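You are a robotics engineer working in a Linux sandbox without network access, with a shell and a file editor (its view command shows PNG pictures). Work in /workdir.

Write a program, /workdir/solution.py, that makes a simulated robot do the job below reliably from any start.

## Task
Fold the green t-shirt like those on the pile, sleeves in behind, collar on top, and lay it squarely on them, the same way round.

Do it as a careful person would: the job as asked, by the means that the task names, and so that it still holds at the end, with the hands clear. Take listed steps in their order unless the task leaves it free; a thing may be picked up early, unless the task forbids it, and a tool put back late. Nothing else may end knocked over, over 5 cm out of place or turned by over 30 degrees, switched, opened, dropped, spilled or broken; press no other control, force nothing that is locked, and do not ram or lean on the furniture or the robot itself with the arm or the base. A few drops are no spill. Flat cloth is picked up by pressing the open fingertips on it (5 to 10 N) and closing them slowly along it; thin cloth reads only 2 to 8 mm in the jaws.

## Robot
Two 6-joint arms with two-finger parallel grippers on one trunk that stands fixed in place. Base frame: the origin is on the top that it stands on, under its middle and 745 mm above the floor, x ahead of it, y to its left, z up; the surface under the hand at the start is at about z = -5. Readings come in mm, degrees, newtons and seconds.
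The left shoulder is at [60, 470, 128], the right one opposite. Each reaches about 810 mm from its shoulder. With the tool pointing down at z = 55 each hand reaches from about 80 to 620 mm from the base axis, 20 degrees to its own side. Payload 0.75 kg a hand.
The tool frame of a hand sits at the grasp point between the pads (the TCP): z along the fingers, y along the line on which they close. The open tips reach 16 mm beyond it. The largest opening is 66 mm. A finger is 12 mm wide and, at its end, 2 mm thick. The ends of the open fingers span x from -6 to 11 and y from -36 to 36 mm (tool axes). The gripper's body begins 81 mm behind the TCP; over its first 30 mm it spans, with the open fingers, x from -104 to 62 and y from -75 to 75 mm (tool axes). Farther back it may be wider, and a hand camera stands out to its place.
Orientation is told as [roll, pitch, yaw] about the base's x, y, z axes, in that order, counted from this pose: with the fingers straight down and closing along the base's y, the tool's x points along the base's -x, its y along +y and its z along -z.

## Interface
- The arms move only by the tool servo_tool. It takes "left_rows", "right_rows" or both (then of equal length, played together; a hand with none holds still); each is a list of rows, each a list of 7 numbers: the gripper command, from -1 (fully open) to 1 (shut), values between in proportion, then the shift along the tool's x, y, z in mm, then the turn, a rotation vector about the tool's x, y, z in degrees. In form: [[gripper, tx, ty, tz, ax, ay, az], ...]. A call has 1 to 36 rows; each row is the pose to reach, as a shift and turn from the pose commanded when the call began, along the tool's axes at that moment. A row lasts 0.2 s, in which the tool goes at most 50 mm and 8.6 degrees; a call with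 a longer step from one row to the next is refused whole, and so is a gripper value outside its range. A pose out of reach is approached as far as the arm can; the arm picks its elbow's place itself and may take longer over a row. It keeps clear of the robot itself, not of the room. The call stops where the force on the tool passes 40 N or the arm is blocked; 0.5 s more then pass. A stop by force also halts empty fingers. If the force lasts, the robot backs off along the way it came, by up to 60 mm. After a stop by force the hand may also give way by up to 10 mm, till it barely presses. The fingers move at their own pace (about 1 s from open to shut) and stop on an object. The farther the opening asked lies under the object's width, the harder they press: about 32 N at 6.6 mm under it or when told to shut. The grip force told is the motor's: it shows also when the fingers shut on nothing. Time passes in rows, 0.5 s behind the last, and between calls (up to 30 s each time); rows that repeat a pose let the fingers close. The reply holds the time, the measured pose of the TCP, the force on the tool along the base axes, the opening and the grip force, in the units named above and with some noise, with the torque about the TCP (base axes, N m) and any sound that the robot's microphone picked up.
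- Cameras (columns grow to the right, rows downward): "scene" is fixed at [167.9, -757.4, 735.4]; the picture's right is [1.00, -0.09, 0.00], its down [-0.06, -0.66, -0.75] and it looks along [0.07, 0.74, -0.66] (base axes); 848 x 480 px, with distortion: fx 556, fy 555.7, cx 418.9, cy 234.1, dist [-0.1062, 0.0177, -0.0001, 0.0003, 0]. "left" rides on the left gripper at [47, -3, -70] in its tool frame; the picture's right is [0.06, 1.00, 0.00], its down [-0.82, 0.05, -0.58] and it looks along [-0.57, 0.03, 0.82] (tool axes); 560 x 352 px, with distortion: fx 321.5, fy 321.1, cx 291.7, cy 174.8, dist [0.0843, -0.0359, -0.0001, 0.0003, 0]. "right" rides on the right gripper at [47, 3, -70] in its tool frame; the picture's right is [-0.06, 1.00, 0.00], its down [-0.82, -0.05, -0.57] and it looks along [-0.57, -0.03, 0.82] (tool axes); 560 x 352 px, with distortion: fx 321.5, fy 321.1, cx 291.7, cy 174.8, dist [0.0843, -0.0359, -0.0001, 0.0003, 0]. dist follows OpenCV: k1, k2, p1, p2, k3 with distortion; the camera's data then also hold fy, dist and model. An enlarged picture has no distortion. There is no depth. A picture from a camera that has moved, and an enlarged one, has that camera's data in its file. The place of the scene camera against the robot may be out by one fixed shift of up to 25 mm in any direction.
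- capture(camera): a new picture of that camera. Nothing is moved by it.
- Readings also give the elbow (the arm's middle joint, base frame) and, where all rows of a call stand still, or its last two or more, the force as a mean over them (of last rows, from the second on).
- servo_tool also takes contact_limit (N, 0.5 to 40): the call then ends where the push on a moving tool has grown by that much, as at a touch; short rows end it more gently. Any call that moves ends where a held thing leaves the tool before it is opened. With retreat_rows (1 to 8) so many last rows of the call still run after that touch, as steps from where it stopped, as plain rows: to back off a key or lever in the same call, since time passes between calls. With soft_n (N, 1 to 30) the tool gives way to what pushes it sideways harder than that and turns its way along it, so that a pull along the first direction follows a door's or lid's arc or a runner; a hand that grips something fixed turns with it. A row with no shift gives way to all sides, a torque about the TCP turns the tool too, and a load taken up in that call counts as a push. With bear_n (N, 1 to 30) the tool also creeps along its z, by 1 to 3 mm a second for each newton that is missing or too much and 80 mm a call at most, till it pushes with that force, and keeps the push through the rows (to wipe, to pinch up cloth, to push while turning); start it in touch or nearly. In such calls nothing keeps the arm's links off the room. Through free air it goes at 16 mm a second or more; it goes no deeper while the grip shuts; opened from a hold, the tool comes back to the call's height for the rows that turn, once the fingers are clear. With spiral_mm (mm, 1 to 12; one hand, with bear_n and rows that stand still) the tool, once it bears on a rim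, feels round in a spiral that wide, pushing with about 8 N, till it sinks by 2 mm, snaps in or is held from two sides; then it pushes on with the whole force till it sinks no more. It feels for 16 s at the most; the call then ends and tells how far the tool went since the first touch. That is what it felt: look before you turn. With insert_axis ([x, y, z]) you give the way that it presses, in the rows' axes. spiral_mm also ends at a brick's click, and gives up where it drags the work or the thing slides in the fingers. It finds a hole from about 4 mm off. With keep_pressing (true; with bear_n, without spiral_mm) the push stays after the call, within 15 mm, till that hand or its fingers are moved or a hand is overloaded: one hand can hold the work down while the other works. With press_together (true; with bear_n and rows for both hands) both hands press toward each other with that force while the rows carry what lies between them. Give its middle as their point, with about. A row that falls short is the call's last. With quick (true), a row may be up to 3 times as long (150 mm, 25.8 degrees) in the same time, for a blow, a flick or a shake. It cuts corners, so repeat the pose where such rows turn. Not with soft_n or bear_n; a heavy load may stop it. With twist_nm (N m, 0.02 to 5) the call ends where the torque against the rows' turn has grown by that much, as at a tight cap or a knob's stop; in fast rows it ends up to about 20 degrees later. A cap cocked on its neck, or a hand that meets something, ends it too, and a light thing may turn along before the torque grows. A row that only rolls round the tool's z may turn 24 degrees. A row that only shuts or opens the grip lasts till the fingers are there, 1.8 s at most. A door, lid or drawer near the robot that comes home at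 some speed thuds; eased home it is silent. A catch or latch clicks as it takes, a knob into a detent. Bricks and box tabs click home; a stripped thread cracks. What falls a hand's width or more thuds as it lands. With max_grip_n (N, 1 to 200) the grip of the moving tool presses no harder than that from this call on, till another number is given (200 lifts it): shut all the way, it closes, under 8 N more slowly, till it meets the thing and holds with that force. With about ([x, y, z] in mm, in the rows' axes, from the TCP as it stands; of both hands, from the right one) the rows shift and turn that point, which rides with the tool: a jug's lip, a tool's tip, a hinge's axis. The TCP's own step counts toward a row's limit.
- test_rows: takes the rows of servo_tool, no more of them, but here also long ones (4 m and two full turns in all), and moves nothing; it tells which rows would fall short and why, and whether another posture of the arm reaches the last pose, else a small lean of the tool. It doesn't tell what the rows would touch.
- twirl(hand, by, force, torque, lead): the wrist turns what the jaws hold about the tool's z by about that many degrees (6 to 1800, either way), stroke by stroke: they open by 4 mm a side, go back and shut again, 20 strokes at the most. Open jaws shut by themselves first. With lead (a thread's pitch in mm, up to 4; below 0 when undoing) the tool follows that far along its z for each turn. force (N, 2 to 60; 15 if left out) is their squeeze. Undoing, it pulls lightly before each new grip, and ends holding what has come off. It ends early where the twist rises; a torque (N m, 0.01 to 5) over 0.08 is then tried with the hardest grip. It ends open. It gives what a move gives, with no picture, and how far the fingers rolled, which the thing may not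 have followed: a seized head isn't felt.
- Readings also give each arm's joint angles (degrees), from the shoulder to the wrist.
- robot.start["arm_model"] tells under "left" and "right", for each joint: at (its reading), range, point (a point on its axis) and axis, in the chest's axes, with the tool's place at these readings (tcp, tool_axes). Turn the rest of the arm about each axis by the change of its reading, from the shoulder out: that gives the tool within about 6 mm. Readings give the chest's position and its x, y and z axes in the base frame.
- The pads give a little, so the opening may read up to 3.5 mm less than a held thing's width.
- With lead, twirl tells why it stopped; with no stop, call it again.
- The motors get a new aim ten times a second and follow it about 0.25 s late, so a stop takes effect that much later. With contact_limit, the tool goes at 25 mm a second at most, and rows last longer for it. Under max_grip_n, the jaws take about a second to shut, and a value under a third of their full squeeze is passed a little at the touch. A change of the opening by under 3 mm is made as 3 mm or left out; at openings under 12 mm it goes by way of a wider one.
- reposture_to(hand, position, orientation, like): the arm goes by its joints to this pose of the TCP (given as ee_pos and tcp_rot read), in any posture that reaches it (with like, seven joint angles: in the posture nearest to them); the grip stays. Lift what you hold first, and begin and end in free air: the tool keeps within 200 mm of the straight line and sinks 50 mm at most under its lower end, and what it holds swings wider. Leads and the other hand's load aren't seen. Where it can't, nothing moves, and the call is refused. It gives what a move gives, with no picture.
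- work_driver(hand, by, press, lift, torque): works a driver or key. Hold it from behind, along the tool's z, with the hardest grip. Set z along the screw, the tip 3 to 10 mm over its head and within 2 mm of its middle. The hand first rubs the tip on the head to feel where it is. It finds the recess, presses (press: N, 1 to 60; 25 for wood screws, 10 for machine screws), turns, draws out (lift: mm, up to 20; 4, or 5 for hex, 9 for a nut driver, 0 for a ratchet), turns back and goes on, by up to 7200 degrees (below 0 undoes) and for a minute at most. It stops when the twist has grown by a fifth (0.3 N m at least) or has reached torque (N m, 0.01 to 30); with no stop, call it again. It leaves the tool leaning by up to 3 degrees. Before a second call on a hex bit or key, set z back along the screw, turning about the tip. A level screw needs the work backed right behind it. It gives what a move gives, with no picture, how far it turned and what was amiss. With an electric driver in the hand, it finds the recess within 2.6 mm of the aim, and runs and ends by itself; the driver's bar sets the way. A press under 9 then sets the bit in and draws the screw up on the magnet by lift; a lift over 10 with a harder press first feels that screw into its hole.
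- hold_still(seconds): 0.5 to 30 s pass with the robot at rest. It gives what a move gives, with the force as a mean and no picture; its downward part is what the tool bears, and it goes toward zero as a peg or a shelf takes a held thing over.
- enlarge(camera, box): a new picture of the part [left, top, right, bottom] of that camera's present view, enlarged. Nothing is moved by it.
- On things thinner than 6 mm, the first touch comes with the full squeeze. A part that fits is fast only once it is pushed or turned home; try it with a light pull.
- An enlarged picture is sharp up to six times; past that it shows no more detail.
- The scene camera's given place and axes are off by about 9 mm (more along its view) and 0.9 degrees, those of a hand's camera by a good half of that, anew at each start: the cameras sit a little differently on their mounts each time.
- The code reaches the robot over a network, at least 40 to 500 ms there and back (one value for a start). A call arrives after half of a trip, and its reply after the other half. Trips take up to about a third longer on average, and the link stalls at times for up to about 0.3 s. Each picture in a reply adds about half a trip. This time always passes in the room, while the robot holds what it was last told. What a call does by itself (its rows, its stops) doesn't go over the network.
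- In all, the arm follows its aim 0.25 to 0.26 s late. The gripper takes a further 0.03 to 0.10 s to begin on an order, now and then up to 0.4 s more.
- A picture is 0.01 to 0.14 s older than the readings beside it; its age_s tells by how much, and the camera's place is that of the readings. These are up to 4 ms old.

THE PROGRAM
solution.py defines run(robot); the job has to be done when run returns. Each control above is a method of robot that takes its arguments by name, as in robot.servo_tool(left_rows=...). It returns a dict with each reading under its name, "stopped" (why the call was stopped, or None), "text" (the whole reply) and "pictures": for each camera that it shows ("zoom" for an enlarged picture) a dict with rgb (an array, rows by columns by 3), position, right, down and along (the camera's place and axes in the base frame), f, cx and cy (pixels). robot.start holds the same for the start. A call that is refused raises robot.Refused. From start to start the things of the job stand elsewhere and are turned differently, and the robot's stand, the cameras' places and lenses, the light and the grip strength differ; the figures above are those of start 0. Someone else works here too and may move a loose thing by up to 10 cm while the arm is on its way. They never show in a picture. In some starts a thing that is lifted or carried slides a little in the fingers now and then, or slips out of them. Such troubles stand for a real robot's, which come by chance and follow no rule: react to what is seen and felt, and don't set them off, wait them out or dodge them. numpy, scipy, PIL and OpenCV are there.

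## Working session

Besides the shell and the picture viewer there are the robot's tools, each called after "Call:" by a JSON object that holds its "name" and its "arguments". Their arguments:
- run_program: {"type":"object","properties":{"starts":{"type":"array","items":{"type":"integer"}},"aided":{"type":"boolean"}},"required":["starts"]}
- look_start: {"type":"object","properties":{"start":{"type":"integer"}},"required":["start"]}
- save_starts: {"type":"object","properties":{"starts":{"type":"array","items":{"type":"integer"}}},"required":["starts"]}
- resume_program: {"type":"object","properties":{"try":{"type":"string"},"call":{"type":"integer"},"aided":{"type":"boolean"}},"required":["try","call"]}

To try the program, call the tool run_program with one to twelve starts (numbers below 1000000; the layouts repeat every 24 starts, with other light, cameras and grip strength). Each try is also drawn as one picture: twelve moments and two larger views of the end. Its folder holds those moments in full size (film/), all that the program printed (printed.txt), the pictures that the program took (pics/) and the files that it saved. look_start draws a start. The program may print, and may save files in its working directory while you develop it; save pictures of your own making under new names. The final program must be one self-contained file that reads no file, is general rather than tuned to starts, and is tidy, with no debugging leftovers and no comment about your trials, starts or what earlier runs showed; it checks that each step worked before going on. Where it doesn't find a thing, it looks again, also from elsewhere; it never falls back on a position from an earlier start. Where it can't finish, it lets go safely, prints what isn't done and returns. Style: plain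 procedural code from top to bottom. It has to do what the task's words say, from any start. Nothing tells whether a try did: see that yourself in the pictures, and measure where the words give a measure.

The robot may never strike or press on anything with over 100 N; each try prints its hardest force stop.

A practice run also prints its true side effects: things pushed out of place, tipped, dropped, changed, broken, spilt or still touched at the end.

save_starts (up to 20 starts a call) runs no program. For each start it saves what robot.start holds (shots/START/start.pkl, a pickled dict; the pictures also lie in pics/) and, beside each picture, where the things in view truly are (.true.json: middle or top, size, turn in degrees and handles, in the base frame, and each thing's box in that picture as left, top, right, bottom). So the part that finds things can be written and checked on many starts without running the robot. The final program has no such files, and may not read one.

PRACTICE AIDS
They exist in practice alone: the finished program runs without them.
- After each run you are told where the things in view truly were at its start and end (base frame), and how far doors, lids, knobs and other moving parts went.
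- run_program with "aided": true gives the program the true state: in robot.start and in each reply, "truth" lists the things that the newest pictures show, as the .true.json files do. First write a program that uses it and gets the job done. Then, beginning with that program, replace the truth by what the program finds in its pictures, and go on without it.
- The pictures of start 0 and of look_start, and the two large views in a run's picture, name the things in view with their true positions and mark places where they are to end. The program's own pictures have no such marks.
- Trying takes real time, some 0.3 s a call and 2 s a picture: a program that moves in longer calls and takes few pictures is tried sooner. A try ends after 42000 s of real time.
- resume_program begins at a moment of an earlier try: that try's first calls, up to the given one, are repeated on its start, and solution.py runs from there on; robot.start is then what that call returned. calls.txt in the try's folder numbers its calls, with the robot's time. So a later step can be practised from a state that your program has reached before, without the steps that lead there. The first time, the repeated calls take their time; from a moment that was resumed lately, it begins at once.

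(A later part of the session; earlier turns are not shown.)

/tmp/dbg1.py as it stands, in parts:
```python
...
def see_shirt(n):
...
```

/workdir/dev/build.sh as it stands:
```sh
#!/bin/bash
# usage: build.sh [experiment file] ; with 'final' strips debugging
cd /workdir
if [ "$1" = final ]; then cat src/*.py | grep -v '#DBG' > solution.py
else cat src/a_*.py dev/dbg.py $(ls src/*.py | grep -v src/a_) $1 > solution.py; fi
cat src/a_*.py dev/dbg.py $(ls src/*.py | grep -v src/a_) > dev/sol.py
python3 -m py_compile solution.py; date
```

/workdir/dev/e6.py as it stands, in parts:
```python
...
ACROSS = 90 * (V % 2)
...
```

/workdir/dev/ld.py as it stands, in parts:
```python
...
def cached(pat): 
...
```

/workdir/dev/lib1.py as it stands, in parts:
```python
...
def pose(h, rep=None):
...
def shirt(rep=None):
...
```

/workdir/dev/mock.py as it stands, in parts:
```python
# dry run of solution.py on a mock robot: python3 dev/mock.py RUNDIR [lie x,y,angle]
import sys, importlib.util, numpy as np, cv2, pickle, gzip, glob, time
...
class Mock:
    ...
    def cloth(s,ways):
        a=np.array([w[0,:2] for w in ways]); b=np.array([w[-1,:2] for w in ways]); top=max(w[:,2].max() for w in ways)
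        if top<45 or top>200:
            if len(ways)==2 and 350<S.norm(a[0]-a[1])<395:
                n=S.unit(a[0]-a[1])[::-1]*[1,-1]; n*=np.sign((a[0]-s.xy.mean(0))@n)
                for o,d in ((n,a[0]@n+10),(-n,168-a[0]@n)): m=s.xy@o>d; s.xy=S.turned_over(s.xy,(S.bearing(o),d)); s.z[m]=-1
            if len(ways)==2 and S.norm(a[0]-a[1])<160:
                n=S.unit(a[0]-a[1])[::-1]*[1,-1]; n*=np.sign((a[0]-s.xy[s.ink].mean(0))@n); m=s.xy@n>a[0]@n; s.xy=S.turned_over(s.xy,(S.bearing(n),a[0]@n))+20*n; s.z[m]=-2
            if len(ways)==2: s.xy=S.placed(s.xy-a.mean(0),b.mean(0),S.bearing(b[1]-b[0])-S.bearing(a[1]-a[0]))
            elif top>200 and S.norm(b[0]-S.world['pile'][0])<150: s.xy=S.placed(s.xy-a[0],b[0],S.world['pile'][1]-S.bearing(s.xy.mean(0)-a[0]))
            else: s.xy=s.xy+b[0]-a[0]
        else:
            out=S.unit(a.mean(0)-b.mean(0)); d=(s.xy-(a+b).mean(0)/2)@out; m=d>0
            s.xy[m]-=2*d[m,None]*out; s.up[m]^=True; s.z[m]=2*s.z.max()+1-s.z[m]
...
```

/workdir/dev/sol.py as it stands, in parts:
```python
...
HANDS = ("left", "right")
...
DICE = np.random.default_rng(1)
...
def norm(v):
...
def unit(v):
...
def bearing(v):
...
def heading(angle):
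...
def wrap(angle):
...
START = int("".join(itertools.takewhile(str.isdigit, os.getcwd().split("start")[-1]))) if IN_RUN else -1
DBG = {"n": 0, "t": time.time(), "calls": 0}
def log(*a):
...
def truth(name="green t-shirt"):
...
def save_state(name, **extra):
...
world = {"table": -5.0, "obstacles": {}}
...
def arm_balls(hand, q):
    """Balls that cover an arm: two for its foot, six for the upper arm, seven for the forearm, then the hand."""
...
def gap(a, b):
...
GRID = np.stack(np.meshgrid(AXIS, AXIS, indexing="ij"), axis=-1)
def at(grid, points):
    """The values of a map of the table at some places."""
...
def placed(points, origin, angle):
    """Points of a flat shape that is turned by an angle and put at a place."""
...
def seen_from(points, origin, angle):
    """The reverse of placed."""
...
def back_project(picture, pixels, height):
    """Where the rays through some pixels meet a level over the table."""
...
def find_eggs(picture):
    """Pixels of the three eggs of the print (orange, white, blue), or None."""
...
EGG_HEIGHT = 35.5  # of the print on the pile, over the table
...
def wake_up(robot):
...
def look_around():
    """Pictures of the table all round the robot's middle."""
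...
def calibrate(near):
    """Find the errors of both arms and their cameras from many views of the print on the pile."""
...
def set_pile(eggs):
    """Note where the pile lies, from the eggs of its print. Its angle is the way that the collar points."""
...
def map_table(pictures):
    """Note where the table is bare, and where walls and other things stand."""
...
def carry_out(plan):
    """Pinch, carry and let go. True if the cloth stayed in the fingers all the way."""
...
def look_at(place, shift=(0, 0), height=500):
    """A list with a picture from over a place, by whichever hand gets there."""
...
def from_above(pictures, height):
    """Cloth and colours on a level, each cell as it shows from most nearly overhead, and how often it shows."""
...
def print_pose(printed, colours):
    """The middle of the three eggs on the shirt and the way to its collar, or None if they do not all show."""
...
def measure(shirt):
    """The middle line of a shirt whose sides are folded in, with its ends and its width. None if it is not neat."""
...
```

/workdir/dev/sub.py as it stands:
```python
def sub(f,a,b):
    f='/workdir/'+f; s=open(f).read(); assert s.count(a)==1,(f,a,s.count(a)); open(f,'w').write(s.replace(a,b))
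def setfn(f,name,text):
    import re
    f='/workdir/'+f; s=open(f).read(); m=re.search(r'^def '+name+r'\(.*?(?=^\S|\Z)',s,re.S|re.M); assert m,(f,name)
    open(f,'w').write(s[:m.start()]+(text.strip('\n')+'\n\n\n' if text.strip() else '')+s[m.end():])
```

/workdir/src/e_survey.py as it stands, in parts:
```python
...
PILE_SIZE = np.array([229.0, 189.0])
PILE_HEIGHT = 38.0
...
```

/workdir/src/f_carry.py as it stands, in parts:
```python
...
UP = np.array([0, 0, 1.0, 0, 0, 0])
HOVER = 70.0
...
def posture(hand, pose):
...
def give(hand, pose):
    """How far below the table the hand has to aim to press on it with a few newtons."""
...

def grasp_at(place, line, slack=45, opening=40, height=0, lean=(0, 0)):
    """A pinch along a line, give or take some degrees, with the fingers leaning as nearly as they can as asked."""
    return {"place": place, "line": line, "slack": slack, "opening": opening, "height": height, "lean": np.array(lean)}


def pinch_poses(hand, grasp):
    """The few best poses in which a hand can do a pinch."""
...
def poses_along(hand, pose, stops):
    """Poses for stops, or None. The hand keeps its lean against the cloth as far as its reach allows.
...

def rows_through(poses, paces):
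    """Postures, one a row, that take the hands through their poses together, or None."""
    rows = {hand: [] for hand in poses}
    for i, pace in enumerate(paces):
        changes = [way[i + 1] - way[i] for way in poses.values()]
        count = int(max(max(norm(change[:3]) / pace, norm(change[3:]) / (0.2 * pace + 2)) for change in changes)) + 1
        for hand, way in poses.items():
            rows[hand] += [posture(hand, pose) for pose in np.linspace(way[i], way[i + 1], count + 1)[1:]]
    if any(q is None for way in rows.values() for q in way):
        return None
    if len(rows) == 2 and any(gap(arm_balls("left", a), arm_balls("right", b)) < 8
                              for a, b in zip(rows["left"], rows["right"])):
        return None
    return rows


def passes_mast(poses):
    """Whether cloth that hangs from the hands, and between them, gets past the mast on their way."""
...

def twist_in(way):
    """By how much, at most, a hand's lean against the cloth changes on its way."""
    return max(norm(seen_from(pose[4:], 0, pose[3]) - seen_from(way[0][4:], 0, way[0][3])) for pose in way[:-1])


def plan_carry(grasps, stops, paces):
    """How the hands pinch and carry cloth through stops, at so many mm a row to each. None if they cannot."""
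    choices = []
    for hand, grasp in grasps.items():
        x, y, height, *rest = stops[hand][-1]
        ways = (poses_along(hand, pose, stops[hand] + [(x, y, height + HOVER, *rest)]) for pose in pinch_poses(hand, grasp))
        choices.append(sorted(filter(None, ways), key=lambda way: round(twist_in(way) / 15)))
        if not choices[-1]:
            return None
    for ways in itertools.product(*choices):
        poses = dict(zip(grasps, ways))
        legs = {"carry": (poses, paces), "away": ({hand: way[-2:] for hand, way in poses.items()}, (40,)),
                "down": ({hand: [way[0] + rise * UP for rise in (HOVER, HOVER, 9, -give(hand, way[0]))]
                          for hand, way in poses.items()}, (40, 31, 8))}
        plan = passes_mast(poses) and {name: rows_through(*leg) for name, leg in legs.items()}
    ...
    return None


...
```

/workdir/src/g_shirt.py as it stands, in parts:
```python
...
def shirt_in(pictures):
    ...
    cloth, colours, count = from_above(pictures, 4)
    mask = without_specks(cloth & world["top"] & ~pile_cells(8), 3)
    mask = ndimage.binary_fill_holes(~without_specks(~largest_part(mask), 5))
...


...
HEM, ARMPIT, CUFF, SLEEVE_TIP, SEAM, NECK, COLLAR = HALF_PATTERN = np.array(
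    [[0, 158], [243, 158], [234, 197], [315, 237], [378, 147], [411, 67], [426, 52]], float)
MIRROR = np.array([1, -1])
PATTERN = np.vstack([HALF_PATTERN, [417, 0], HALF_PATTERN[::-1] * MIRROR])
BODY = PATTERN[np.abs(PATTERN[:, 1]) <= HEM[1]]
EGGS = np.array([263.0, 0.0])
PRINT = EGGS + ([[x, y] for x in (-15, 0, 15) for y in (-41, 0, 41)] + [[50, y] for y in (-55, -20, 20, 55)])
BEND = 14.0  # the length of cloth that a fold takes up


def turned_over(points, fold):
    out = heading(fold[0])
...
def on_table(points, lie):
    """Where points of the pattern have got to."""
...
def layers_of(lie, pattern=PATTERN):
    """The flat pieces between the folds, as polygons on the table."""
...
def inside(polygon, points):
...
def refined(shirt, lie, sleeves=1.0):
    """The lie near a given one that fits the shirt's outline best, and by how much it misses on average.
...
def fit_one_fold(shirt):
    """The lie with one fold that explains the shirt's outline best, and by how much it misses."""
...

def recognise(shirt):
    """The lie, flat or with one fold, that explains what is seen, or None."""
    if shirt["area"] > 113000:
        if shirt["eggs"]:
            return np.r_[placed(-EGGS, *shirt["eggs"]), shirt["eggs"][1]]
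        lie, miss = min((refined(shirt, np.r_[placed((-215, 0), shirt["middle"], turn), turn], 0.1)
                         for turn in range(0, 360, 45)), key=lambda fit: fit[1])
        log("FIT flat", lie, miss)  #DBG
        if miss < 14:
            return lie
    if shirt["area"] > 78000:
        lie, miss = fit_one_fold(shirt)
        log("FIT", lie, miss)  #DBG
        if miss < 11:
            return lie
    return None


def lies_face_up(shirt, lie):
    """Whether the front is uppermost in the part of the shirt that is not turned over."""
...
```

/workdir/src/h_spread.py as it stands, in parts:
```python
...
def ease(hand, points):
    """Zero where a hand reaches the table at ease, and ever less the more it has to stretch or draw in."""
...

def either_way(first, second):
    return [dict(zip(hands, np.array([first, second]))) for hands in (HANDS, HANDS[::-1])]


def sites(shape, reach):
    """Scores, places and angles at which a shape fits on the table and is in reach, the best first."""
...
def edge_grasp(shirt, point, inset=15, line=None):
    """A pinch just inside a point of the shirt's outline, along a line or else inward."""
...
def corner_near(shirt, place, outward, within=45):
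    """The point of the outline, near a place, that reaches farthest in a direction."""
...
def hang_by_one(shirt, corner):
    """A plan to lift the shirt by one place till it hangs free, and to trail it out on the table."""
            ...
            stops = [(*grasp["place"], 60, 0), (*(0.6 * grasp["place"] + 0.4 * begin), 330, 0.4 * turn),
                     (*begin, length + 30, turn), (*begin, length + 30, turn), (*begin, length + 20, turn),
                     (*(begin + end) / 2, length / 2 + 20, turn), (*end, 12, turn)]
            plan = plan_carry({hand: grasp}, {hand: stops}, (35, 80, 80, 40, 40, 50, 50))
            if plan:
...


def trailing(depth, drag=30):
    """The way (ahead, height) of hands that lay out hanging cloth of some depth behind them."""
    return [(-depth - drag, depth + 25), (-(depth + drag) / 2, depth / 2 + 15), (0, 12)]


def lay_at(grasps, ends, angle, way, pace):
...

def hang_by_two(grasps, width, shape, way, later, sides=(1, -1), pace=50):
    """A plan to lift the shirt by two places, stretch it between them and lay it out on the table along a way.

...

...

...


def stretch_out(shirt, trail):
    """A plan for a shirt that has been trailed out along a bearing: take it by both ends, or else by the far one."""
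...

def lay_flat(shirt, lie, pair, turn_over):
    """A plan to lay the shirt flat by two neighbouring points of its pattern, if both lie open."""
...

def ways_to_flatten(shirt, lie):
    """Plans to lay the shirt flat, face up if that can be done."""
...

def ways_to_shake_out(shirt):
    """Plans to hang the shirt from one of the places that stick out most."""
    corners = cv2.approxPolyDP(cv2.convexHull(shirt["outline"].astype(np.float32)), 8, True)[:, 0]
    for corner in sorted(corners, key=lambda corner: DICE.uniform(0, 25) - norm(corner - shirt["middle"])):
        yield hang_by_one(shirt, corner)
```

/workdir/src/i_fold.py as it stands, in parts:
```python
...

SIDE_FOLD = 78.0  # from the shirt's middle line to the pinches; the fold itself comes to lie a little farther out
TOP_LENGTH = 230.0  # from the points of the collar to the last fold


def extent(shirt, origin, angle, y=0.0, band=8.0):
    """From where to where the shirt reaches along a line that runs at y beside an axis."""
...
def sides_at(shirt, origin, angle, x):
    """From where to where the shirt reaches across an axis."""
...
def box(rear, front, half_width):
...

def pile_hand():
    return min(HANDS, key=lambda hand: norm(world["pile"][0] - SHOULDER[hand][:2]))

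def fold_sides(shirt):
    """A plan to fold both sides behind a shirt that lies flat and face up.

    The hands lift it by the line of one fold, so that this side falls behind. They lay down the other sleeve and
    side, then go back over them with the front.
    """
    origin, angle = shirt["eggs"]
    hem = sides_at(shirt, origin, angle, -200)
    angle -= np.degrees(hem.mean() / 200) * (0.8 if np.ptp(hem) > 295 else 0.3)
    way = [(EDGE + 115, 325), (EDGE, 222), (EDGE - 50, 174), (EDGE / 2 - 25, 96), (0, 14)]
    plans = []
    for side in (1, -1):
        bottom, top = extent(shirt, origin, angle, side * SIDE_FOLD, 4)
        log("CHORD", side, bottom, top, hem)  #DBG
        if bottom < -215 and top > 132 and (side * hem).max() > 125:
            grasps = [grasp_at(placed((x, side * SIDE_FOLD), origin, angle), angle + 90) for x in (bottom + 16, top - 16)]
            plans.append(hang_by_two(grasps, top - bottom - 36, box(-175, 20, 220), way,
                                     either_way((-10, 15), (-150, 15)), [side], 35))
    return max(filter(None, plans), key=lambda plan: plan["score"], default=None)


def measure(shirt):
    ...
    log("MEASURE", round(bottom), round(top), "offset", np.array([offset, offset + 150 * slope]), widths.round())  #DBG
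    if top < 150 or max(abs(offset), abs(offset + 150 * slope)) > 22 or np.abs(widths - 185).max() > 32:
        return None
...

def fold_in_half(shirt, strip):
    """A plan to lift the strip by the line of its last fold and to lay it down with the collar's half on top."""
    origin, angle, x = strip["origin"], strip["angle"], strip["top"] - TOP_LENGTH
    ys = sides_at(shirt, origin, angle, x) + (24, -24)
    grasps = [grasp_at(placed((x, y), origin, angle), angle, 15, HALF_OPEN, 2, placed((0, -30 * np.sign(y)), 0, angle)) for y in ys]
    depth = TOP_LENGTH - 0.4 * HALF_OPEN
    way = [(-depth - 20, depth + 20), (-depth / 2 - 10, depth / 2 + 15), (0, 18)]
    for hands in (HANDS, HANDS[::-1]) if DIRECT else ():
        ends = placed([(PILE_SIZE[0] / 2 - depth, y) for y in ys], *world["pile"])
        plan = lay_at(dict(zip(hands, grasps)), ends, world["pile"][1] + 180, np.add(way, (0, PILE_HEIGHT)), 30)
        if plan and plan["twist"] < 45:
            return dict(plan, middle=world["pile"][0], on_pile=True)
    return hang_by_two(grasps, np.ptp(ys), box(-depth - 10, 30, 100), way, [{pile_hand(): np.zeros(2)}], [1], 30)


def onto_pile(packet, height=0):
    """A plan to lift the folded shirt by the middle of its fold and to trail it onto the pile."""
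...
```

View /workdir/v/m.png

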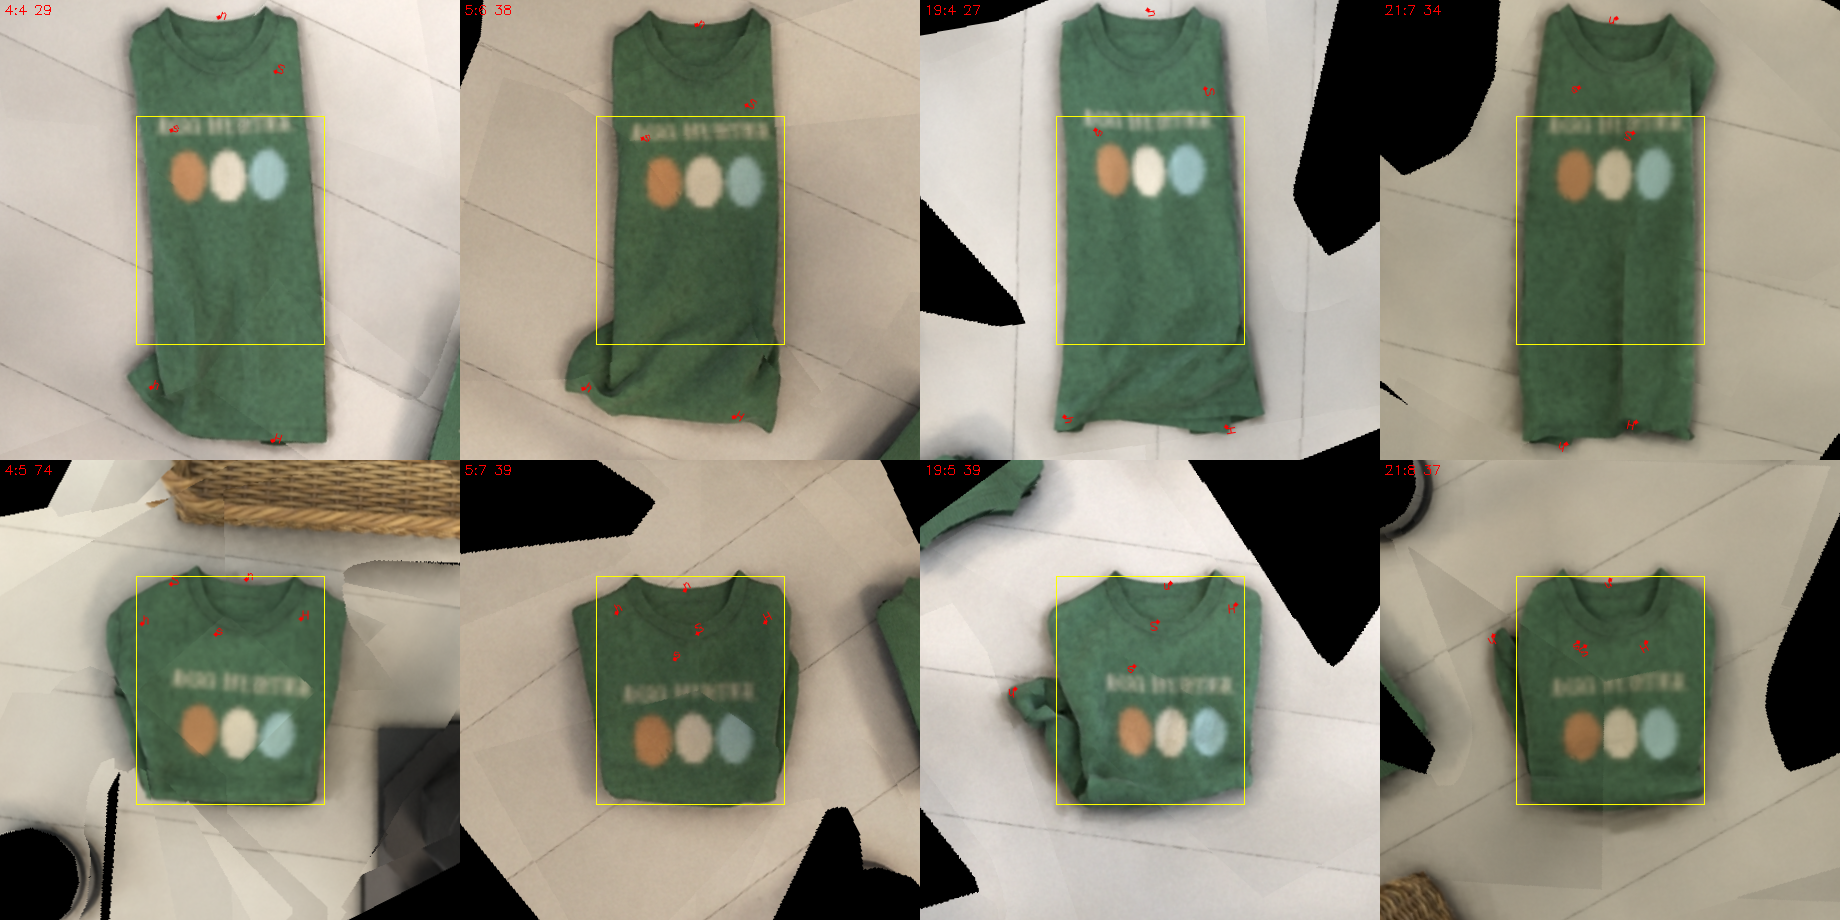

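```bash
cd /workdir
cp -r src dev/src_017; cat > /tmp/fix.py <<'EOF'
exec(open('/workdir/dev/sub.py').read())
sub('src/g_shirt.py','def lies_face_up(','''def corners_of(shirt):
    return cv2.approxPolyDP(cv2.convexHull(shirt["outline"].astype(np.float32)), 6, True)[:, 0].astype(float)


def find_hem(shirt):
    """The ends of the straight edge that looks most like the hem, or None."""
    found = []
    for ends in map(np.array, itertools.permutations(corners_of(shirt), 2)):
        length, edge = norm(ends[1] - ends[0]), np.linspace(*ends, 15)
        x, y = seen_from(shirt["outline"], edge[7], bearing(ends[1] - ends[0])).T
        bend = max(-y.min(), at(shirt["outside"], edge).max())
        if 235 < length < 335 and bend < 24:
            blunt = max(np.abs(x[y < 70]).max() - length / 2 - 10, 0)
            near_print = max(190 - np.median(norm(shirt["print"] - edge[7])), 0) if len(shirt["print"]) > 60 else 0
            found.append((abs(length - 305) / 2 + bend + blunt + near_print, ends))
    doubt, ends = min(found, key=lambda item: item[0], default=(np.inf, None))
    DBG["doubt"] = doubt  #DBG
    return ends if doubt < 50 else None


def lies_face_up(''')
EOF
python3 /tmp/fix.py; dev/build.sh dev/e8.py; cat > dev/t_hem.py <<'EOF'
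exec(open('/workdir/dev/ld.py').read())
out=[]
for c in cached('*'):
    s=c['shirt']; t=c['truth']
    if s['area']<55000 or not t: continue
    e=find_hem(s); T=np.array(t['own_corners'])[:,:2]
    if e is None: continue
    err=min(norm(e-T[:2]).max(),norm(e[::-1]-T[:2]).max())
    out.append((DBG['doubt'],err,c['name'],s['area']//1000))
out.sort()
for lo,hi in ((55,68),(68,78),(78,113),(113,200)):
    o=[x for x in out if lo<=x[3]<hi]; print(lo,hi,'good',[round(x[0]) for x in o if x[1]<45]); print('   bad',[(round(x[0]),x[2]) for x in o if x[1]>=45])
EOF
python3 dev/t_hem.py
```

```text
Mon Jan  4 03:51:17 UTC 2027
55 68 good []
   bad [(37, '017.16:4')]
68 78 good [16, 25, 28, 41]
   bad [(30, '013.9:5'), (43, '013.21:5')]
78 113 good [3, 4, 5, 9, 9, 9, 9, 14, 14, 15, 15, 16, 17, 21, 22, 23, 24, 25, 29, 29, 32, 33, 37, 39, 48, 49]
   bad [(15, '013.7:5')]
113 200 good [4, 4, 4, 6, 6, 7, 8, 9, 9, 10, 10, 10, 11, 11, 11, 12, 12, 13, 14, 15, 15, 15, 15, 17, 19, 20, 21, 21, 22, 22, 25, 27, 29, 34, 35, 35, 39, 39, 48]
   bad []
```

```bash
cd /workdir && cat > /tmp/fix.py <<'EOF'
exec(open('/workdir/dev/sub.py').read())
setfn('src/f_carry.py','grasp_at','''
def grasp_at(place, line, slack=15, opening=40, height=0, lean=(0, 0)):
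    """A pinch along a line, give or take some degrees, with the fingers leaning as nearly as they can as asked."""
    height += PILE_HEIGHT * over_pile(place)
    return {"place": place, "line": line, "slack": slack, "opening": opening, "height": height, "lean": np.array(lean)}
''')
setfn('src/e_survey.py','pile_cells','''
def over_pile(points, margin=0):
    return np.all(np.abs(seen_from(points, *world["pile"])) < PILE_SIZE / 2 + margin, axis=-1)


def pile_cells(margin):
    return over_pile(GRID, margin)
''')
setfn('src/f_carry.py','rows_through','''
def rows_through(poses, paces, calm=0):
    """Postures, one a row, that take the hands through their poses together, or None.

    The first legs, so many as are to be calm, are smoothed over one swing of hanging cloth, so that it ends at rest.
    """
    changes = np.diff(list(poses.values()), axis=1)
    counts = np.maximum(norm(changes[..., :3]) / paces, norm(changes[..., 3:]) / (0.2 * np.array(paces) + 2)).max(axis=0)
    rows = {}
    for hand, way in poses.items():
        legs = [np.linspace(a, b, int(count) + 2)[1:] for a, b, count in zip(way, way[1:], counts)]
        if calm:
            legs[:calm] = [ndimage.uniform_filter1d(np.vstack([way[0], *legs[:calm], way[calm], way[calm]]), 5, 0, mode="nearest")]
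        rows[hand] = [posture(hand, pose) for pose in np.vstack(legs)]
    if any(q is None for way in rows.values() for q in way):
        return None
    if len(rows) == 2 and any(gap(arm_balls("left", a), arm_balls("right", b)) < 8
                              for a, b in zip(rows["left"], rows["right"])):
        return None
    return rows
''')
setfn('src/f_carry.py','twist_in','''
def twist_in(way, stops):
    """By how much, at most, a hand's lean differs from what its stops ask for."""
    return max(norm(pose[4:] - placed(way[0][4:], stop[4:] or 0, stop[3])) for pose, stop in zip(way[1:], stops))
''')
setfn('src/f_carry.py','plan_carry','''
def plan_carry(grasps, stops, paces, calm=0):
    """How the hands pinch and carry cloth through stops, at so many mm a row to each. None if they cannot."""
    choices = []
    for hand, grasp in grasps.items():
        x, y, height, turn, *lean = stops[hand][-1]
        away = (*np.subtract((x, y), lean or 0), height + HOVER, turn, *lean)
        ways = filter(None, (poses_along(hand, pose, stops[hand] + [away]) for pose in pinch_poses(hand, grasp)))
        choices.append(sorted(((twist_in(way, stops[hand]), way) for way in ways), key=lambda choice: round(choice[0] / 15)))
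        if not choices[-1]:
            return None
    for choice in itertools.product(*choices):
        twists, ways = zip(*choice)
        poses = dict(zip(grasps, ways))
        legs = {"carry": ({hand: way[:-1] for hand, way in poses.items()}, paces, calm),
                "away": ({hand: way[-2:] for hand, way in poses.items()}, (45,)),
                "down": ({hand: [way[0] + rise * UP for rise in (HOVER, HOVER, 9, -give(hand, way[0]))]
                          for hand, way in poses.items()}, (40, 31, 8))}
        plan = passes_mast(poses) and {name: rows_through(*leg) for name, leg in legs.items()}
        if plan and all(plan.values()):
            return dict(plan, grasps=grasps, poses=poses, twist=max(twists))
    return None
''')
sub('src/h_spread.py','''                     (*begin, length + 30, turn), (*begin, length + 30, turn), (*begin, length + 20, turn),
                     (*(begin + end) / 2, length / 2 + 20, turn), (*end, 12, turn)]
            plan = plan_carry({hand: grasp}, {hand: stops}, (35, 80, 80, 40, 40, 50, 50))''','''                     (*begin, length + 30, turn), (*(begin + end) / 2, length / 2 + 20, turn), (*end, 12, turn)]
            plan = plan_carry({hand: grasp}, {hand: stops}, (35, 80, 80, 50, 50), 3)''')
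setfn('src/h_spread.py','trailing','''
def trailing(depth, drag=30):
    """The way (ahead, height, backward lean) of hands that lay out hanging cloth of some depth behind them."""
    return [(-depth - drag, depth + 25, 0), (-(depth + drag) / 2, depth / 2 + 15, 0), (0, 12, 0)]
''')
setfn('src/h_spread.py','lay_at','''
def stops_on(way, end, angle, turn=0):
    return [(*(end + ahead * heading(angle)), height, turn, *(-lean * heading(angle))) for ahead, height, lean in way]


def lay_at(grasps, ends, turn, angle, way, pace):
    """A plan for the hands to lift cloth, turn it and follow a way, which leads along a bearing to their ends."""
    places = np.array([grasp["place"] for grasp in grasps.values()])
    begins, top, middle = ends + way[0][0] * heading(angle), way[0][1] + 7, places.mean(axis=0)
    swung = [placed(places - middle, middle + share * (begins.mean(axis=0) - middle), share * turn) for share in (0.2, 0.6)]
    stops = {hand: [(*places[i], 60, 0), (*swung[0][i], 0.8 * top, 0.2 * turn), (*swung[1][i], top + 10, 0.6 * turn),
                    (*begins[i], top, turn)] + stops_on(way, ends[i], angle, turn) for i, hand in enumerate(grasps)}
    return plan_carry(grasps, stops, [35, 1.5 * pace, 1.5 * pace, 1.2 * pace, 8] + [pace] * (len(way) - 1), 4)
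''')
setfn('src/h_spread.py','hang_by_two','''
def hang_by_two(grasps, width, shape, way, later, sides=(1, -1), pace=50, twist=60):
    """A plan to lift the shirt by two places, stretch it between them and lay it out on the table along a way.

    The shape that it takes lies behind the grasps (x below zero), which end at y = +-width / 2. Later lists choices
    of places, given likewise, for the hands' next pinch; one should come to lie in reach. A side of -1 mirrors it all.
    """
    rear = min(stop[0] for stop in way)
    options = []
    for hands, side in itertools.product((HANDS, HANDS[::-1]), sides):
        ends = np.array([(0, side * width / 2), (0, -side * width / 2)])

        def reach(put):
            now = sum(ease(hand, put(end)) + ease(hand, put(end + (rear, 0))) for hand, end in zip(hands, ends))
            return now + 2 * np.max([ease_for_both(*map(put, np.multiply(pair, (1, side)))) for pair in later], axis=0)

        if all(pinch_poses(hand, grasp) for hand, grasp in zip(hands, grasps)):
            across = bearing(grasps[0]["place"] - grasps[1]["place"]) - 90 * side
            options += [(score, origin, angle, wrap(angle - across), hands, ends)
                        for score, origin, angle in sites(shape * [1, side], reach) if abs(wrap(angle - across)) < 135]
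    for score, origin, angle, turn, hands, ends in sorted(options, key=lambda option: DICE.uniform(0, 4) - option[0])[:50]:
        plan = lay_at(dict(zip(hands, grasps)), placed(ends, origin, angle), turn, angle, way, pace)
        if plan and plan["twist"] < twist:
            return dict(plan, middle=origin + shape[:, 0].mean() * heading(angle), score=score)
    return None
''')
setfn('src/h_spread.py','either_way','''
def ease_for_both(left, right):
    return ease("left", left) + ease("right", right) - 0.2 * np.maximum(0, 40 + right[..., 1] - left[..., 1])


def either_way(first, second):
    return [(first, second), (second, first)]
''')
setfn('src/h_spread.py','lay_flat','''
def lay_flat(grasps, pair, side):
    """A plan to lay the shirt flat by grasps at two points of its pattern, on one side of the line through them."""
    along = unit(pair[0] - pair[1])
    out = np.array([along[1], -along[0]])

    def local(points):
        return (points - pair.mean(axis=0)) @ np.c_[np.sign((pair[0] - EGGS) @ out) * out, along]

    shape = local(BODY if pair[0, 0] == pair[1, 0] else PATTERN)
    later = [choice for y in (-SIDE_FOLD, SIDE_FOLD) for choice in either_way(*local([(10, y), (395, y)]))]
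    return hang_by_two(grasps, norm(pair[0] - pair[1]) - (10 if pair[0, 0] > SEAM[0] else 28), shape,
                       trailing(-shape[:, 0].min() - 15), later, [side])


def lay_by(shirt, places, pair, side):
    """A plan to lay the shirt flat by two places on its outline, which are two given points of its pattern."""
    line, inset = bearing(places[0] - places[1]), 12 if pair[0, 0] > SEAM[0] else 16
    return lay_flat([edge_grasp(shirt, place, inset, line) for place in places], pair, side)


def open_places(shirt, lie, pair):
    """Where two points of the pattern are on the shirt's outline, if both lie open there."""
    layers, places = layers_of(lie), on_table(pair, lie)
    for point, place in zip(pair, places):
        if sum(inside(layer, place)[0] > -12 for layer in layers) > 1 and abs(point @ heading(lie[3]) - lie[4]) > 50:
            return None
    if pair[0, 0] > SEAM[0]:
        found = np.array([corner_near(shirt, place, (0, 0)) for place in places])
        neck_shows = at(shirt["outside"], on_table(np.array([NECK, NECK * MIRROR]), lie)).max() < 14
        return found if neck_shows and norm(found - places).max() < 22 else None
    found = np.array([corner_near(shirt, place, place - shirt["middle"]) for place in places])
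    return found if norm(found - places).max() < 55 and abs(norm(found[0] - found[1]) - norm(places[0] - places[1])) < 55 else None


def lays_from(shirt, lie, face_up):
    """Plans to lay a shirt whose lie is known flat, face up if that can be done."""
    shoulder = (NECK + SEAM) / 2
    pairs = [((shoulder, shoulder * MIRROR), 60), ((HEM * MIRROR, HEM), 50), ((HEM, SLEEVE_TIP), 0),
             ((SLEEVE_TIP * MIRROR, HEM * MIRROR), 0), ((NECK, NECK * MIRROR), -20)]
    choices = [(open_places(shirt, lie, np.array(pair)), np.array(pair), merit) for pair, merit in pairs]
    for side in (1, -1) if face_up else (-1, 1):
        plans = [(lay_by(shirt, places, pair, side), merit) for places, pair, merit in choices if places is not None]
        log("OPTIONS up", face_up, "over", side < 0, {m: p and round(p["score"]) for p, m in plans})  #DBG
        for plan, _ in sorted((item for item in plans if item[0]), key=lambda item: DICE.uniform(0, 25) - item[0]["score"] - item[1]):
            DBG["name"] = {60: "shoulders", -20: "collar", 50: "hems", 0: "side"}[_]  #DBG
            yield plan
''')
setfn('src/h_spread.py','ways_to_flatten','''
def ways_to_flatten(shirt):
    """Plans to lay the shirt flat by places that its outline, its print or its hem tell."""
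    lie = recognise(shirt)
    if lie is not None:
        yield from lays_from(shirt, lie, lies_face_up(shirt, lie))
    if shirt["eggs"]:
        yield from lays_from(shirt, np.r_[placed(-EGGS, *shirt["eggs"]), shirt["eggs"][1]], True)
    hem = find_hem(shirt)
    if hem is not None:
        face_down = shirt["area"] > 100000 and len(shirt["print"]) < 60
        for side in (-1, 1) if face_down else (1, -1):
            DBG["name"] = f"hemfind{side}"  #DBG
            yield lay_by(shirt, hem[::-1], np.array([HEM * MIRROR, HEM]), side)
''')
setfn('src/h_spread.py','ways_to_shake_out','''
def ways_to_shake_out(shirt):
    """Plans to hang the shirt from one of the places that stick out most."""
    for corner in sorted(corners_of(shirt), key=lambda corner: DICE.uniform(0, 12) - norm(corner - shirt["middle"])):
        yield hang_by_one(shirt, corner)
''')
setfn('src/g_shirt.py','recognise','''
def recognise(shirt):
    """The lie, flat or with one fold, that explains the outline. None if there is none, or if the print tells it."""
    if shirt["area"] > 113000:
        if shirt["eggs"]:
            return None
        lie, miss = min((refined(shirt, np.r_[placed((-215, 0), shirt["middle"], turn), turn], 0.1)
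                         for turn in range(0, 360, 45)), key=lambda fit: fit[1])
        log("FIT flat", lie, miss)  #DBG
        if miss < 14:
            return lie
    if shirt["area"] > 78000:
        lie, miss = fit_one_fold(shirt)
        log("FIT", lie, miss)  #DBG
        if miss < 11:
            return lie
    return None
''')
sub('src/g_shirt.py','''BEND = 14.0  # the length of cloth that a fold takes up
''','''BEND = 14.0  # the length of cloth that a fold takes up
SIDE_FOLD = 74.0  # from the middle line to the pinches for a side's fold, which comes to lie a little farther out
TOP_LENGTH = 230.0  # from the points of the collar to the last fold
''')
sub('src/i_fold.py','''SIDE_FOLD = 78.0  # from the shirt's middle line to the pinches; the fold itself comes to lie a little farther out
TOP_LENGTH = 230.0  # from the points of the collar to the last fold


''','')
setfn('src/i_fold.py','pile_hand','')
setfn('src/i_fold.py','fold_sides','''
def fold_sides(shirt):
    """A plan to fold both sides behind a shirt that lies flat and face up.

    The hands lift it by the line of one fold, so that this side falls behind. They lay down the other sleeve and
    side, then go back over them with the front.
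    """
    origin, angle = shirt["eggs"]
    hem = sides_at(shirt, origin, angle, -200)
    angle -= np.degrees(hem.mean() / 200) * (0.8 if np.ptp(hem) > 295 else 0.3)
    way = [(-22, 318, 0), (-114, 220, 0), (-166, 166, 0), (-90, 100, 0.4 * TILT), (-30, 42, TILT), (0, 16, TILT)]
    plans = []
    for side in (1, -1):
        bottom, top = extent(shirt, origin, angle, side * SIDE_FOLD, 4)
        log("CHORD", side, bottom, top, hem)  #DBG
        if bottom < -240 and 132 < top < 175 and (side * hem).max() > 125:
            grasps = [grasp_at(placed((x, side * SIDE_FOLD), origin, angle), angle + 90) for x in (bottom + 16, top - 16)]
            plans.append(hang_by_two(grasps, top - bottom - 30, box(-165, 20, 220), way,
                                     [((-15, -65), (-135, -65))[::side]], [side], 35, 35))
    return max(filter(None, plans), key=lambda plan: plan["score"], default=None)
''')
sub('src/i_fold.py','np.abs(widths - 185).max() > 32','np.abs(widths - (170 if bottom < -150 else 190)).max() > (30 if bottom < -150 else 45)')
setfn('src/i_fold.py','fold_in_half','''
def fold_in_half(shirt, strip):
    """A plan to lift the strip by the line of its last fold till the hem hangs free, and to lay it back over the hem."""
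    origin, angle, x = strip["origin"], strip["angle"], strip["top"] - TOP_LENGTH
    ys = sides_at(shirt, origin, angle, x) + (24, -24)
    grasps = [grasp_at(placed((x, y), origin, angle), angle, 15, 44, 2, placed((0, -30 * np.sign(y)), 0, angle)) for y in ys]
    top = x - strip["bottom"] - 14 + EXTRA
    way = [(0, 40, 0), (-SWING, top, 0), (30 - SWING, top - 5, 0), (0.65 * top - SWING, 0.6 * top, 0), (top + 15 - SWING, 20, 0)]
    plans = [plan_carry(dict(zip(hands, grasps)), {hand: stops_on(way, grasp["place"], angle + 180) for hand, grasp in zip(hands, grasps)},
                        (30, PACE, 20, PACE, PACE)) for hands in (HANDS, HANDS[::-1])]
    plan = min(filter(None, plans), key=lambda plan: plan["twist"], default=None)
    return plan and dict(plan, middle=placed((x + 100 - way[-1][0], 0), origin, angle))
''')
setfn('src/i_fold.py','onto_pile','''
def onto_pile(shirt, packet, hands, across):
    """A plan to lift the folded shirt by its open end, through all its layers, and to lay it on the pile."""
    origin, angle, x = packet["origin"], packet["angle"], packet["bottom"] + HEM_LENGTH - 28
    ys = sides_at(shirt, origin, angle, x)[::-1] + (-28, 28) if len(hands) == 2 else np.zeros(1)
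    grasps = {hand: grasp_at(placed((x, y), origin, angle), angle + 90 * across, 30, 50, 3) for hand, y in zip(hands, ys)}
    ends = placed([(x - (packet["bottom"] + packet["top"] - 6) / 2, y) for y in ys], *world["pile"])
    depth = x - packet["bottom"] - 10
    way = np.add([(-depth - 5, depth + 20, 0), (-0.4 * depth, 0.6 * depth + 10, 0), (6, 30, -15), (0, 18, -15)], (0, PILE_HEIGHT, 0))
    least = wrap(world["pile"][1] - angle)
    plans = (lay_at(grasps, ends, turn, world["pile"][1], way, 30) for turn in (least, least - 360 * np.sign(least))[:3 - len(hands)])
    plan = next(filter(None, plans), None)
    return plan and plan["twist"] < 60 and dict(plan, middle=world["pile"][0], on_pile=True)
''')
EOF
python3 /tmp/fix.py; grep -n "sides_at" -A3 src/i_fold.py | head -8
```

```text
10:def sides_at(shirt, origin, angle, x):
11-    """From where to where the shirt reaches across an axis."""
12-    return extent(shirt, origin, angle + 90, -x)
13-
--
26:    hem = sides_at(shirt, origin, angle, -200)
27-    angle -= np.degrees(hem.mean() / 200) * (0.8 if np.ptp(hem) > 295 else 0.3)
28-    way = [(-22, 318, 0), (-114, 220, 0), (-166, 166, 0), (-90, 100, 0.4 * TILT), (-30, 42, TILT), (0, 16, TILT)]
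```

```bash
cd /workdir && cat > /tmp/fix.py <<'EOF'
exec(open('/workdir/dev/sub.py').read())
sub('src/h_spread.py','''    out = np.array([along[1], -along[0]])
''','')
sub('src/h_spread.py','''        return (points - pair.mean(axis=0)) @ np.c_[np.sign((pair[0] - EGGS) @ out) * out, along]''','''        return seen_from(points, pair.mean(axis=0), bearing(pair[0] - pair[1]) - 90)''')
sub('src/h_spread.py','''    along = unit(pair[0] - pair[1])

''','')
sub('src/h_spread.py','''two points of its pattern, on one side of the line through them."""''','''two points of its pattern, named clockwise. Side -1 turns it over."""''')
EOF
python3 /tmp/fix.py; cat > dev/e9.py <<'EOF'
ORDER=[6,19,16,9,5,13,0,21,2,4,1,7]
V=ORDER.index(START) if START in ORDER else 0
T0=time.time()
def variant(c):
    global TILT,SWING,EXTRA,PACE,TOP_LENGTH,HEM_LENGTH,ACROSS
    k=V+5*c
    TILT=(0,30)[k%2]; SWING=(60,150)[k//2%2]; EXTRA=(0,15)[k//4%2]; PACE=(35,55)[k%3==0]; TOP_LENGTH=(222,238)[(k+k//4)%2]; HEM_LENGTH=414-TOP_LENGTH; ACROSS=k//3%2
    log("VARIANT",dict(TILT=TILT,SWING=SWING,EXTRA=EXTRA,PACE=PACE,TOP=TOP_LENGTH,ACROSS=ACROSS))
def survey(robot):
    wake_up(robot)
    pictures=look_around()
    seen=[back_project(p,e,EGG_HEIGHT)[1] for p in pictures for e in [find_eggs(p)] if e is not None]
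    set_pile(calibrate(np.median(seen,axis=0)))
    log("pile",world["pile"],world["table"],truth("folded green t-shirt"))
    return see_shirt(GRID[map_table(pictures)].mean(axis=0))
def look_pile():
    P=sum((look_at(world["pile"][0],placed(d,0,world["pile"][1]),450) for d in ((-50,0),(90,80),(-90,80),(-90,-80),(90,-80))),[])
    save_state("shirt",shirt=dict(pictures=P,middle=world["pile"][0]))
    c=from_above(P,62)[1]; inner=pile_cells(-20)
    return print_pose(inner&(c[...,0]>1.45*np.median(c[inner,0])),c)
def next_moves(shirt,last,c):
    folded=measure(shirt)
    if folded and folded["bottom"]<-235:
        DBG["name"]="half"; yield fold_in_half(shirt,folded)
    elif folded and -100<folded["bottom"]<-35:
        if (V+c)%2: DBG["name"]="pile2"; yield onto_pile(shirt,folded,HANDS,1)
        DBG["name"]=f"pile1{'la'[ACROSS]}"; yield onto_pile(shirt,folded,HANDS[1:],ACROSS)
        DBG["name"]=f"pile1{'al'[ACROSS]}"; yield onto_pile(shirt,folded,HANDS[1:],1-ACROSS)
        DBG["name"]="pile2"; yield onto_pile(shirt,folded,HANDS,1)
        log("NO TRANSFER")
    if shirt["eggs"] and shirt["area"]>113000:
        DBG["name"]="sides"; yield fold_sides(shirt)
    if "trail" in last:
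        DBG["name"]="stretch"; yield stretch_out(shirt,last["trail"])
    yield from ways_to_flatten(shirt)
    DBG["name"]="heap"; yield from ways_to_shake_out(shirt)
@guarded
def run(robot):
    shirt=survey(robot); last={}; failed=0; c=0; variant(0)
    while time.time()-T0<125*60:
        t=time.time(); plan=next(itertools.islice(filter(None,next_moves(shirt,last,c)),failed//2,None))
        if time.time()-T0>108*60 and DBG["name"][:4] not in ("side","half","pile"): return
        log("STEP",DBG["name"]+(str(len(plan["grasps"])) if DBG["name"]=="stretch" else ""),True); log("twist",plan["twist"],"score",plan.get("score"),"planning",time.time()-t)
        done=carry_out(plan); log("RESULT",done)
        if done and "on_pile" in plan:
            eggs=look_pile() or (placed((-50,0),*world["pile"]),world["pile"][1])
            if time.time()-T0>103*60: return
            c+=1; variant(c)
            if c>3: return
            plan=lay_flat([grasp_at(placed((138,y),*eggs),eggs[1]+90,90,40,5) for y in (62,-62)],np.array([NECK,NECK*MIRROR]),1); log("STEP off",bool(plan))
            if not plan: return
            done=carry_out(plan) or carry_out(plan); log("RESULT",done)
        last,failed=(plan,0) if done else (last,failed+1)
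        shirt=see_shirt(plan["middle"] if done else shirt["middle"])
EOF
dev/build.sh dev/e9.py; cat > /tmp/fix.py <<'EOF'
exec(open('/workdir/dev/sub.py').read())
sub('dev/mock.py',"if top<45 or top>200:","if top<45 or top>140:")
sub('dev/mock.py',"if len(ways)==2 and S.norm(a[0]-a[1])<160:","if top>380 and len(ways)==2 and S.norm(a[0]-a[1])<160:\n                s.xy=S.placed(s.uv-(400,0),b.mean(0),S.bearing(ways[0][-3,:2]-ways[0][-8,:2])); s.z[:]=0; return\n            if len(ways)==2 and S.norm(a[0]-a[1])<160 and s.z.min()>-2:")
EOF
python3 /tmp/fix.py; for a in "017_start0 550,80,150 V=1" "017_start5 400,300,230 V=0" "017_start6 120,100,0 V=3"; do timeout 300 python3 -u dev/mock.py $a 2>&1 | grep -v '^  #\|^CHORD\|^RESULT True' | tr -s ' ' | cut -c1-180 | head -24; echo; done
```

```text
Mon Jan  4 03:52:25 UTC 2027
VARIANT {'TILT': 30, 'SWING': 60, 'EXTRA': 0, 'PACE': 35, 'TOP': 238, 'ACROSS': 0}
OPTIONS up True over False {60: 74, 50: 42, 0: None, -20: 70}
STEP shoulders True
twist 55.0 score 74.08971751782482 planning 2.3521740436553955
PLAN r [ 167.9 184.4 7.8 -149.5 -15.2 25.8] -> [ 105.1 64.2 12. -140. -19.3 23. ] l [267.3 360.4 3.5 60.5 -0. 0. ] -> [174.9 255.8 12. 70. 0. 0. ]
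STEP sides True
twist 29.999999999999996 score 69.26239988305505 planning 1.0157859325408936
PLAN l [460.6 -39.4 6.1 249.3 18.7 -7.1] -> [374.8 259.3 16. 380. -35. 8.5] r [105.6 94.7 1.1 429.3 -0. 0. ] -> [505.2 -99.3 16. 560. 0. -0. ]
MEASURE -266 163 offset [-5.4 -0.4] [182. 182. 182. 182. 182. 182. 182. 182. 182. 182. 182. 182.]
STEP half True
twist 20.0 score None planning 0.199174165725708
PLAN r [297.4 49.4 8.3 109.4 28.3 10. ] -> [253.6 173.5 20. 109.4 25. 19.4] l [423.5 93.9 8. -70.6 -28.3 -10. ] -> [379.7 218. 20. -70.6 -28.3 -10. ]
MEASURE -84 163 offset [-1.6 1.3] [185. 187. 188. 189. 191. 192. 195. 194. 196. 197. 182. 182.]
STEP pile1l True
twist 0.0 score None planning 0.29724550247192383
PLAN r [355.4 84.1 5.3 107.8 19. 6.1] -> [ 187. -187.9 56. 161.9 20.5 14.4]
VARIANT {'TILT': 0, 'SWING': 150, 'EXTRA': 15, 'PACE': 55, 'TOP': 238, 'ACROSS': 0}
STEP off True
PLAN l [ 252.3 -146.4 47.9 71.5 37.9 -12.7] -> [561.2 78.3 12. 70. 37.6 -13.7] r [ 213. -264. 41.3 71.5 -0. 0. ] -> [518.8 -38.3 12. 70. 7.7 6.4]
STEP sides True
twist 30.000000000000004 score 74.94575095943773 planning 0.7428405284881592
PLAN l [154.3 82.4 -3.8 69.9 -0. 0. ] -> [234.8 259.1 16. 20. 0. 0. ] r [510.4 -48. -1.1 249.9 18.8 -6.9] -> [365.2 -99.1 16. 200. 6.8 -18.8]
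MEASURE -268 162 offset [3.3 2.3] [182. 181. 182. 181. 182. 182. 182. 182. 182. 183. 181. 181.]
STEP half True

VARIANT {'TILT': 0, 'SWING': 60, 'EXTRA': 0, 'PACE': 55, 'TOP': 222, 'ACROSS': 0}
STEP sides True
twist 20.000000000000004 score 64.1291070698183 planning 1.2975976467132568
PLAN l [334.3 337.6 3.5 320.3 0. 0. ] -> [ 73.5 122.9 16. 410. 0. 0. ] r [ 91.2 44.8 4.9 500.3 -6.4 -7.7] -> [ 366.5 -122.9 16. 590. 7.7 -6.4]
MEASURE -269 161 offset [3.1 3.7] [183. 181. 183. 182. 182. 183. 181. 183. 182. 181. 183. 182.]
STEP half True
twist 0.0 score None planning 0.19103717803955078
PLAN r [224.1 8.2 8.8 140.2 19.2 23.1] -> [109.8 103.3 20. 140.2 19.2 23.1] l [310.2 111.6 9.5 -39.8 -19.2 -23.1] -> [195.9 206.7 20. -39.8 -19.2 -23.1]
MEASURE -68 161 offset [ 5.2 10.3] [186. 184. 185. 185. 187. 187. 187. 189. 191. 191. 191. 191.]
STEP pile1l True
twist 0.0 score None planning 0.06679582595825195
PLAN r [259.2 69.7 2.6 140.8 -0. -0. ] -> [ 221.4 -225.1 56. 170.6 14.8 -2.5]
VARIANT {'TILT': 30, 'SWING': 60, 'EXTRA': 15, 'PACE': 35, 'TOP': 222, 'ACROSS': 1}
STEP off True
PLAN l [ 254. -165.8 49. 51.3 31.2 -25. ] -> [541.2 78.3 12. 40. 25.7 -30.6] r [ 235.2 -288.4 42.8 261.3 0. -0. ] -> [498.8 -38.3 12. 250. 18.8 -6.8]
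STEP sides True
twist 20.000000000000004 score 69.92646433667426 planning 0.599205493927002
PLAN r [133.7 80.9 -3.2 70.3 -0. 0. ] -> [151.7 -33.2 16. 100. -3.5 19.7] l [491.9 -47.5 1.5 235.3 24.7 -17.1] -> [528.3 33.2 16. 265. 33.1 8.8]
MEASURE -269 161 offset [ 7. 10.6] [183. 182. 182. 182. 182. 182. 182. 182. 182. 182. 182. 182.]
STEP half True
twist 10.000000000000002 score None planning 0.19031000137329102
PLAN r [339.8 10.1 4.6 191.1 -5.8 29.4] -> [178.4 -21.7 20. 191.1 -5.8 29.4] l [313.9 141.9 4.3 11.1 5.8 -29.4] -> [152.4 110.1 20. 11.1 15.6 -27.5]
MEASURE -66 161 offset [ 7.2 11.7] [182. 183. 183. 182. 183. 183. 183. 182. 183. 183. 183. 182.]
STEP pile1a True

VARIANT {'TILT': 30, 'SWING': 150, 'EXTRA': 0, 'PACE': 55, 'TOP': 238, 'ACROSS': 1}
STEP sides True
twist 20.0 score 79.1662385360316 planning 0.5665900707244873
PLAN l [136. 26.9 3.5 90. -0. 0. ] -> [125. 224.5 16. 30. 26. 15. ] r [514. 26.7 7.8 105. 29. 7.7] -> [ 315. -104.5 16. 45. 47.2 -6.2]
MEASURE -270 163 offset [ 3.8 -6.6] [183. 183. 183. 184. 183. 183. 184. 184. 183. 183. 184. 183.]
STEP half True
twist 20.0 score None planning 0.16589021682739258
PLAN l [219.8 77.7 9.5 -59.8 25.9 15.1] -> [196.7 117.4 20. -59.8 25.9 15.1] r [336.1 145.3 7.4 135.2 21.2 21.3] -> [313. 185.1 20. 135.2 14.1 28.3]
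MEASURE -81 163 offset [ 1.6 -4.7] [184. 186. 186. 187. 187. 189. 190. 190. 191. 191. 184. 183.]
STEP pile1a True
twist 0.0 score None planning 0.18145155906677246
PLAN r [316.9 50.2 1.9 31.8 -0. 0. ] -> [ 50.4 -208.5 56. 61.1 13.1 -7.3]
VARIANT {'TILT': 0, 'SWING': 60, 'EXTRA': 0, 'PACE': 35, 'TOP': 222, 'ACROSS': 0}
STEP off True
PLAN l [ 122.5 -179.8 47.5 45.5 21.4 -21. ] -> [530.8 81.1 12. 65. 27.2 -12.7] r [ 61.4 -287.7 42.5 240.5 0. -0. ] -> [509.2 -41.1 12. 260. 1.7 9.8]
STEP sides True
twist 20.0 score 78.3822007917273 planning 0.5575270652770996
PLAN l [129.6 16.2 -2.8 79.7 -0. 0. ] -> [ 64.8 184.9 16. 30. 0. 0. ] r [502.2 -51.2 -0.7 79.7 19.7 -3.6] -> [ 255.2 -144.9 16. 30. 10. -17.3]
MEASURE -267 164 offset [4.4 4.2] [183. 182. 183. 182. 183. 183. 183. 183. 182. 182. 183. 182.]
STEP half True
twist 0.0 score None planning 0.18065714836120605
PLAN r [168.5 24. 2.8 119.2 17.5 9.8] -> [ 95.5 154.6 20. 119.2 17.5 9.8] l [286.4 90. 5. -60.8 -26.2 -14.7] -> [213.3 220.5 20. -60.8 -26.2 -14.7]
MEASURE -69 164 offset [ 9.1 23.4] [187. 188. 191. 193. 194. 196. 198. 200. 202. 202. 205. 203.]
OPTIONS up True over False {-20: None}
```

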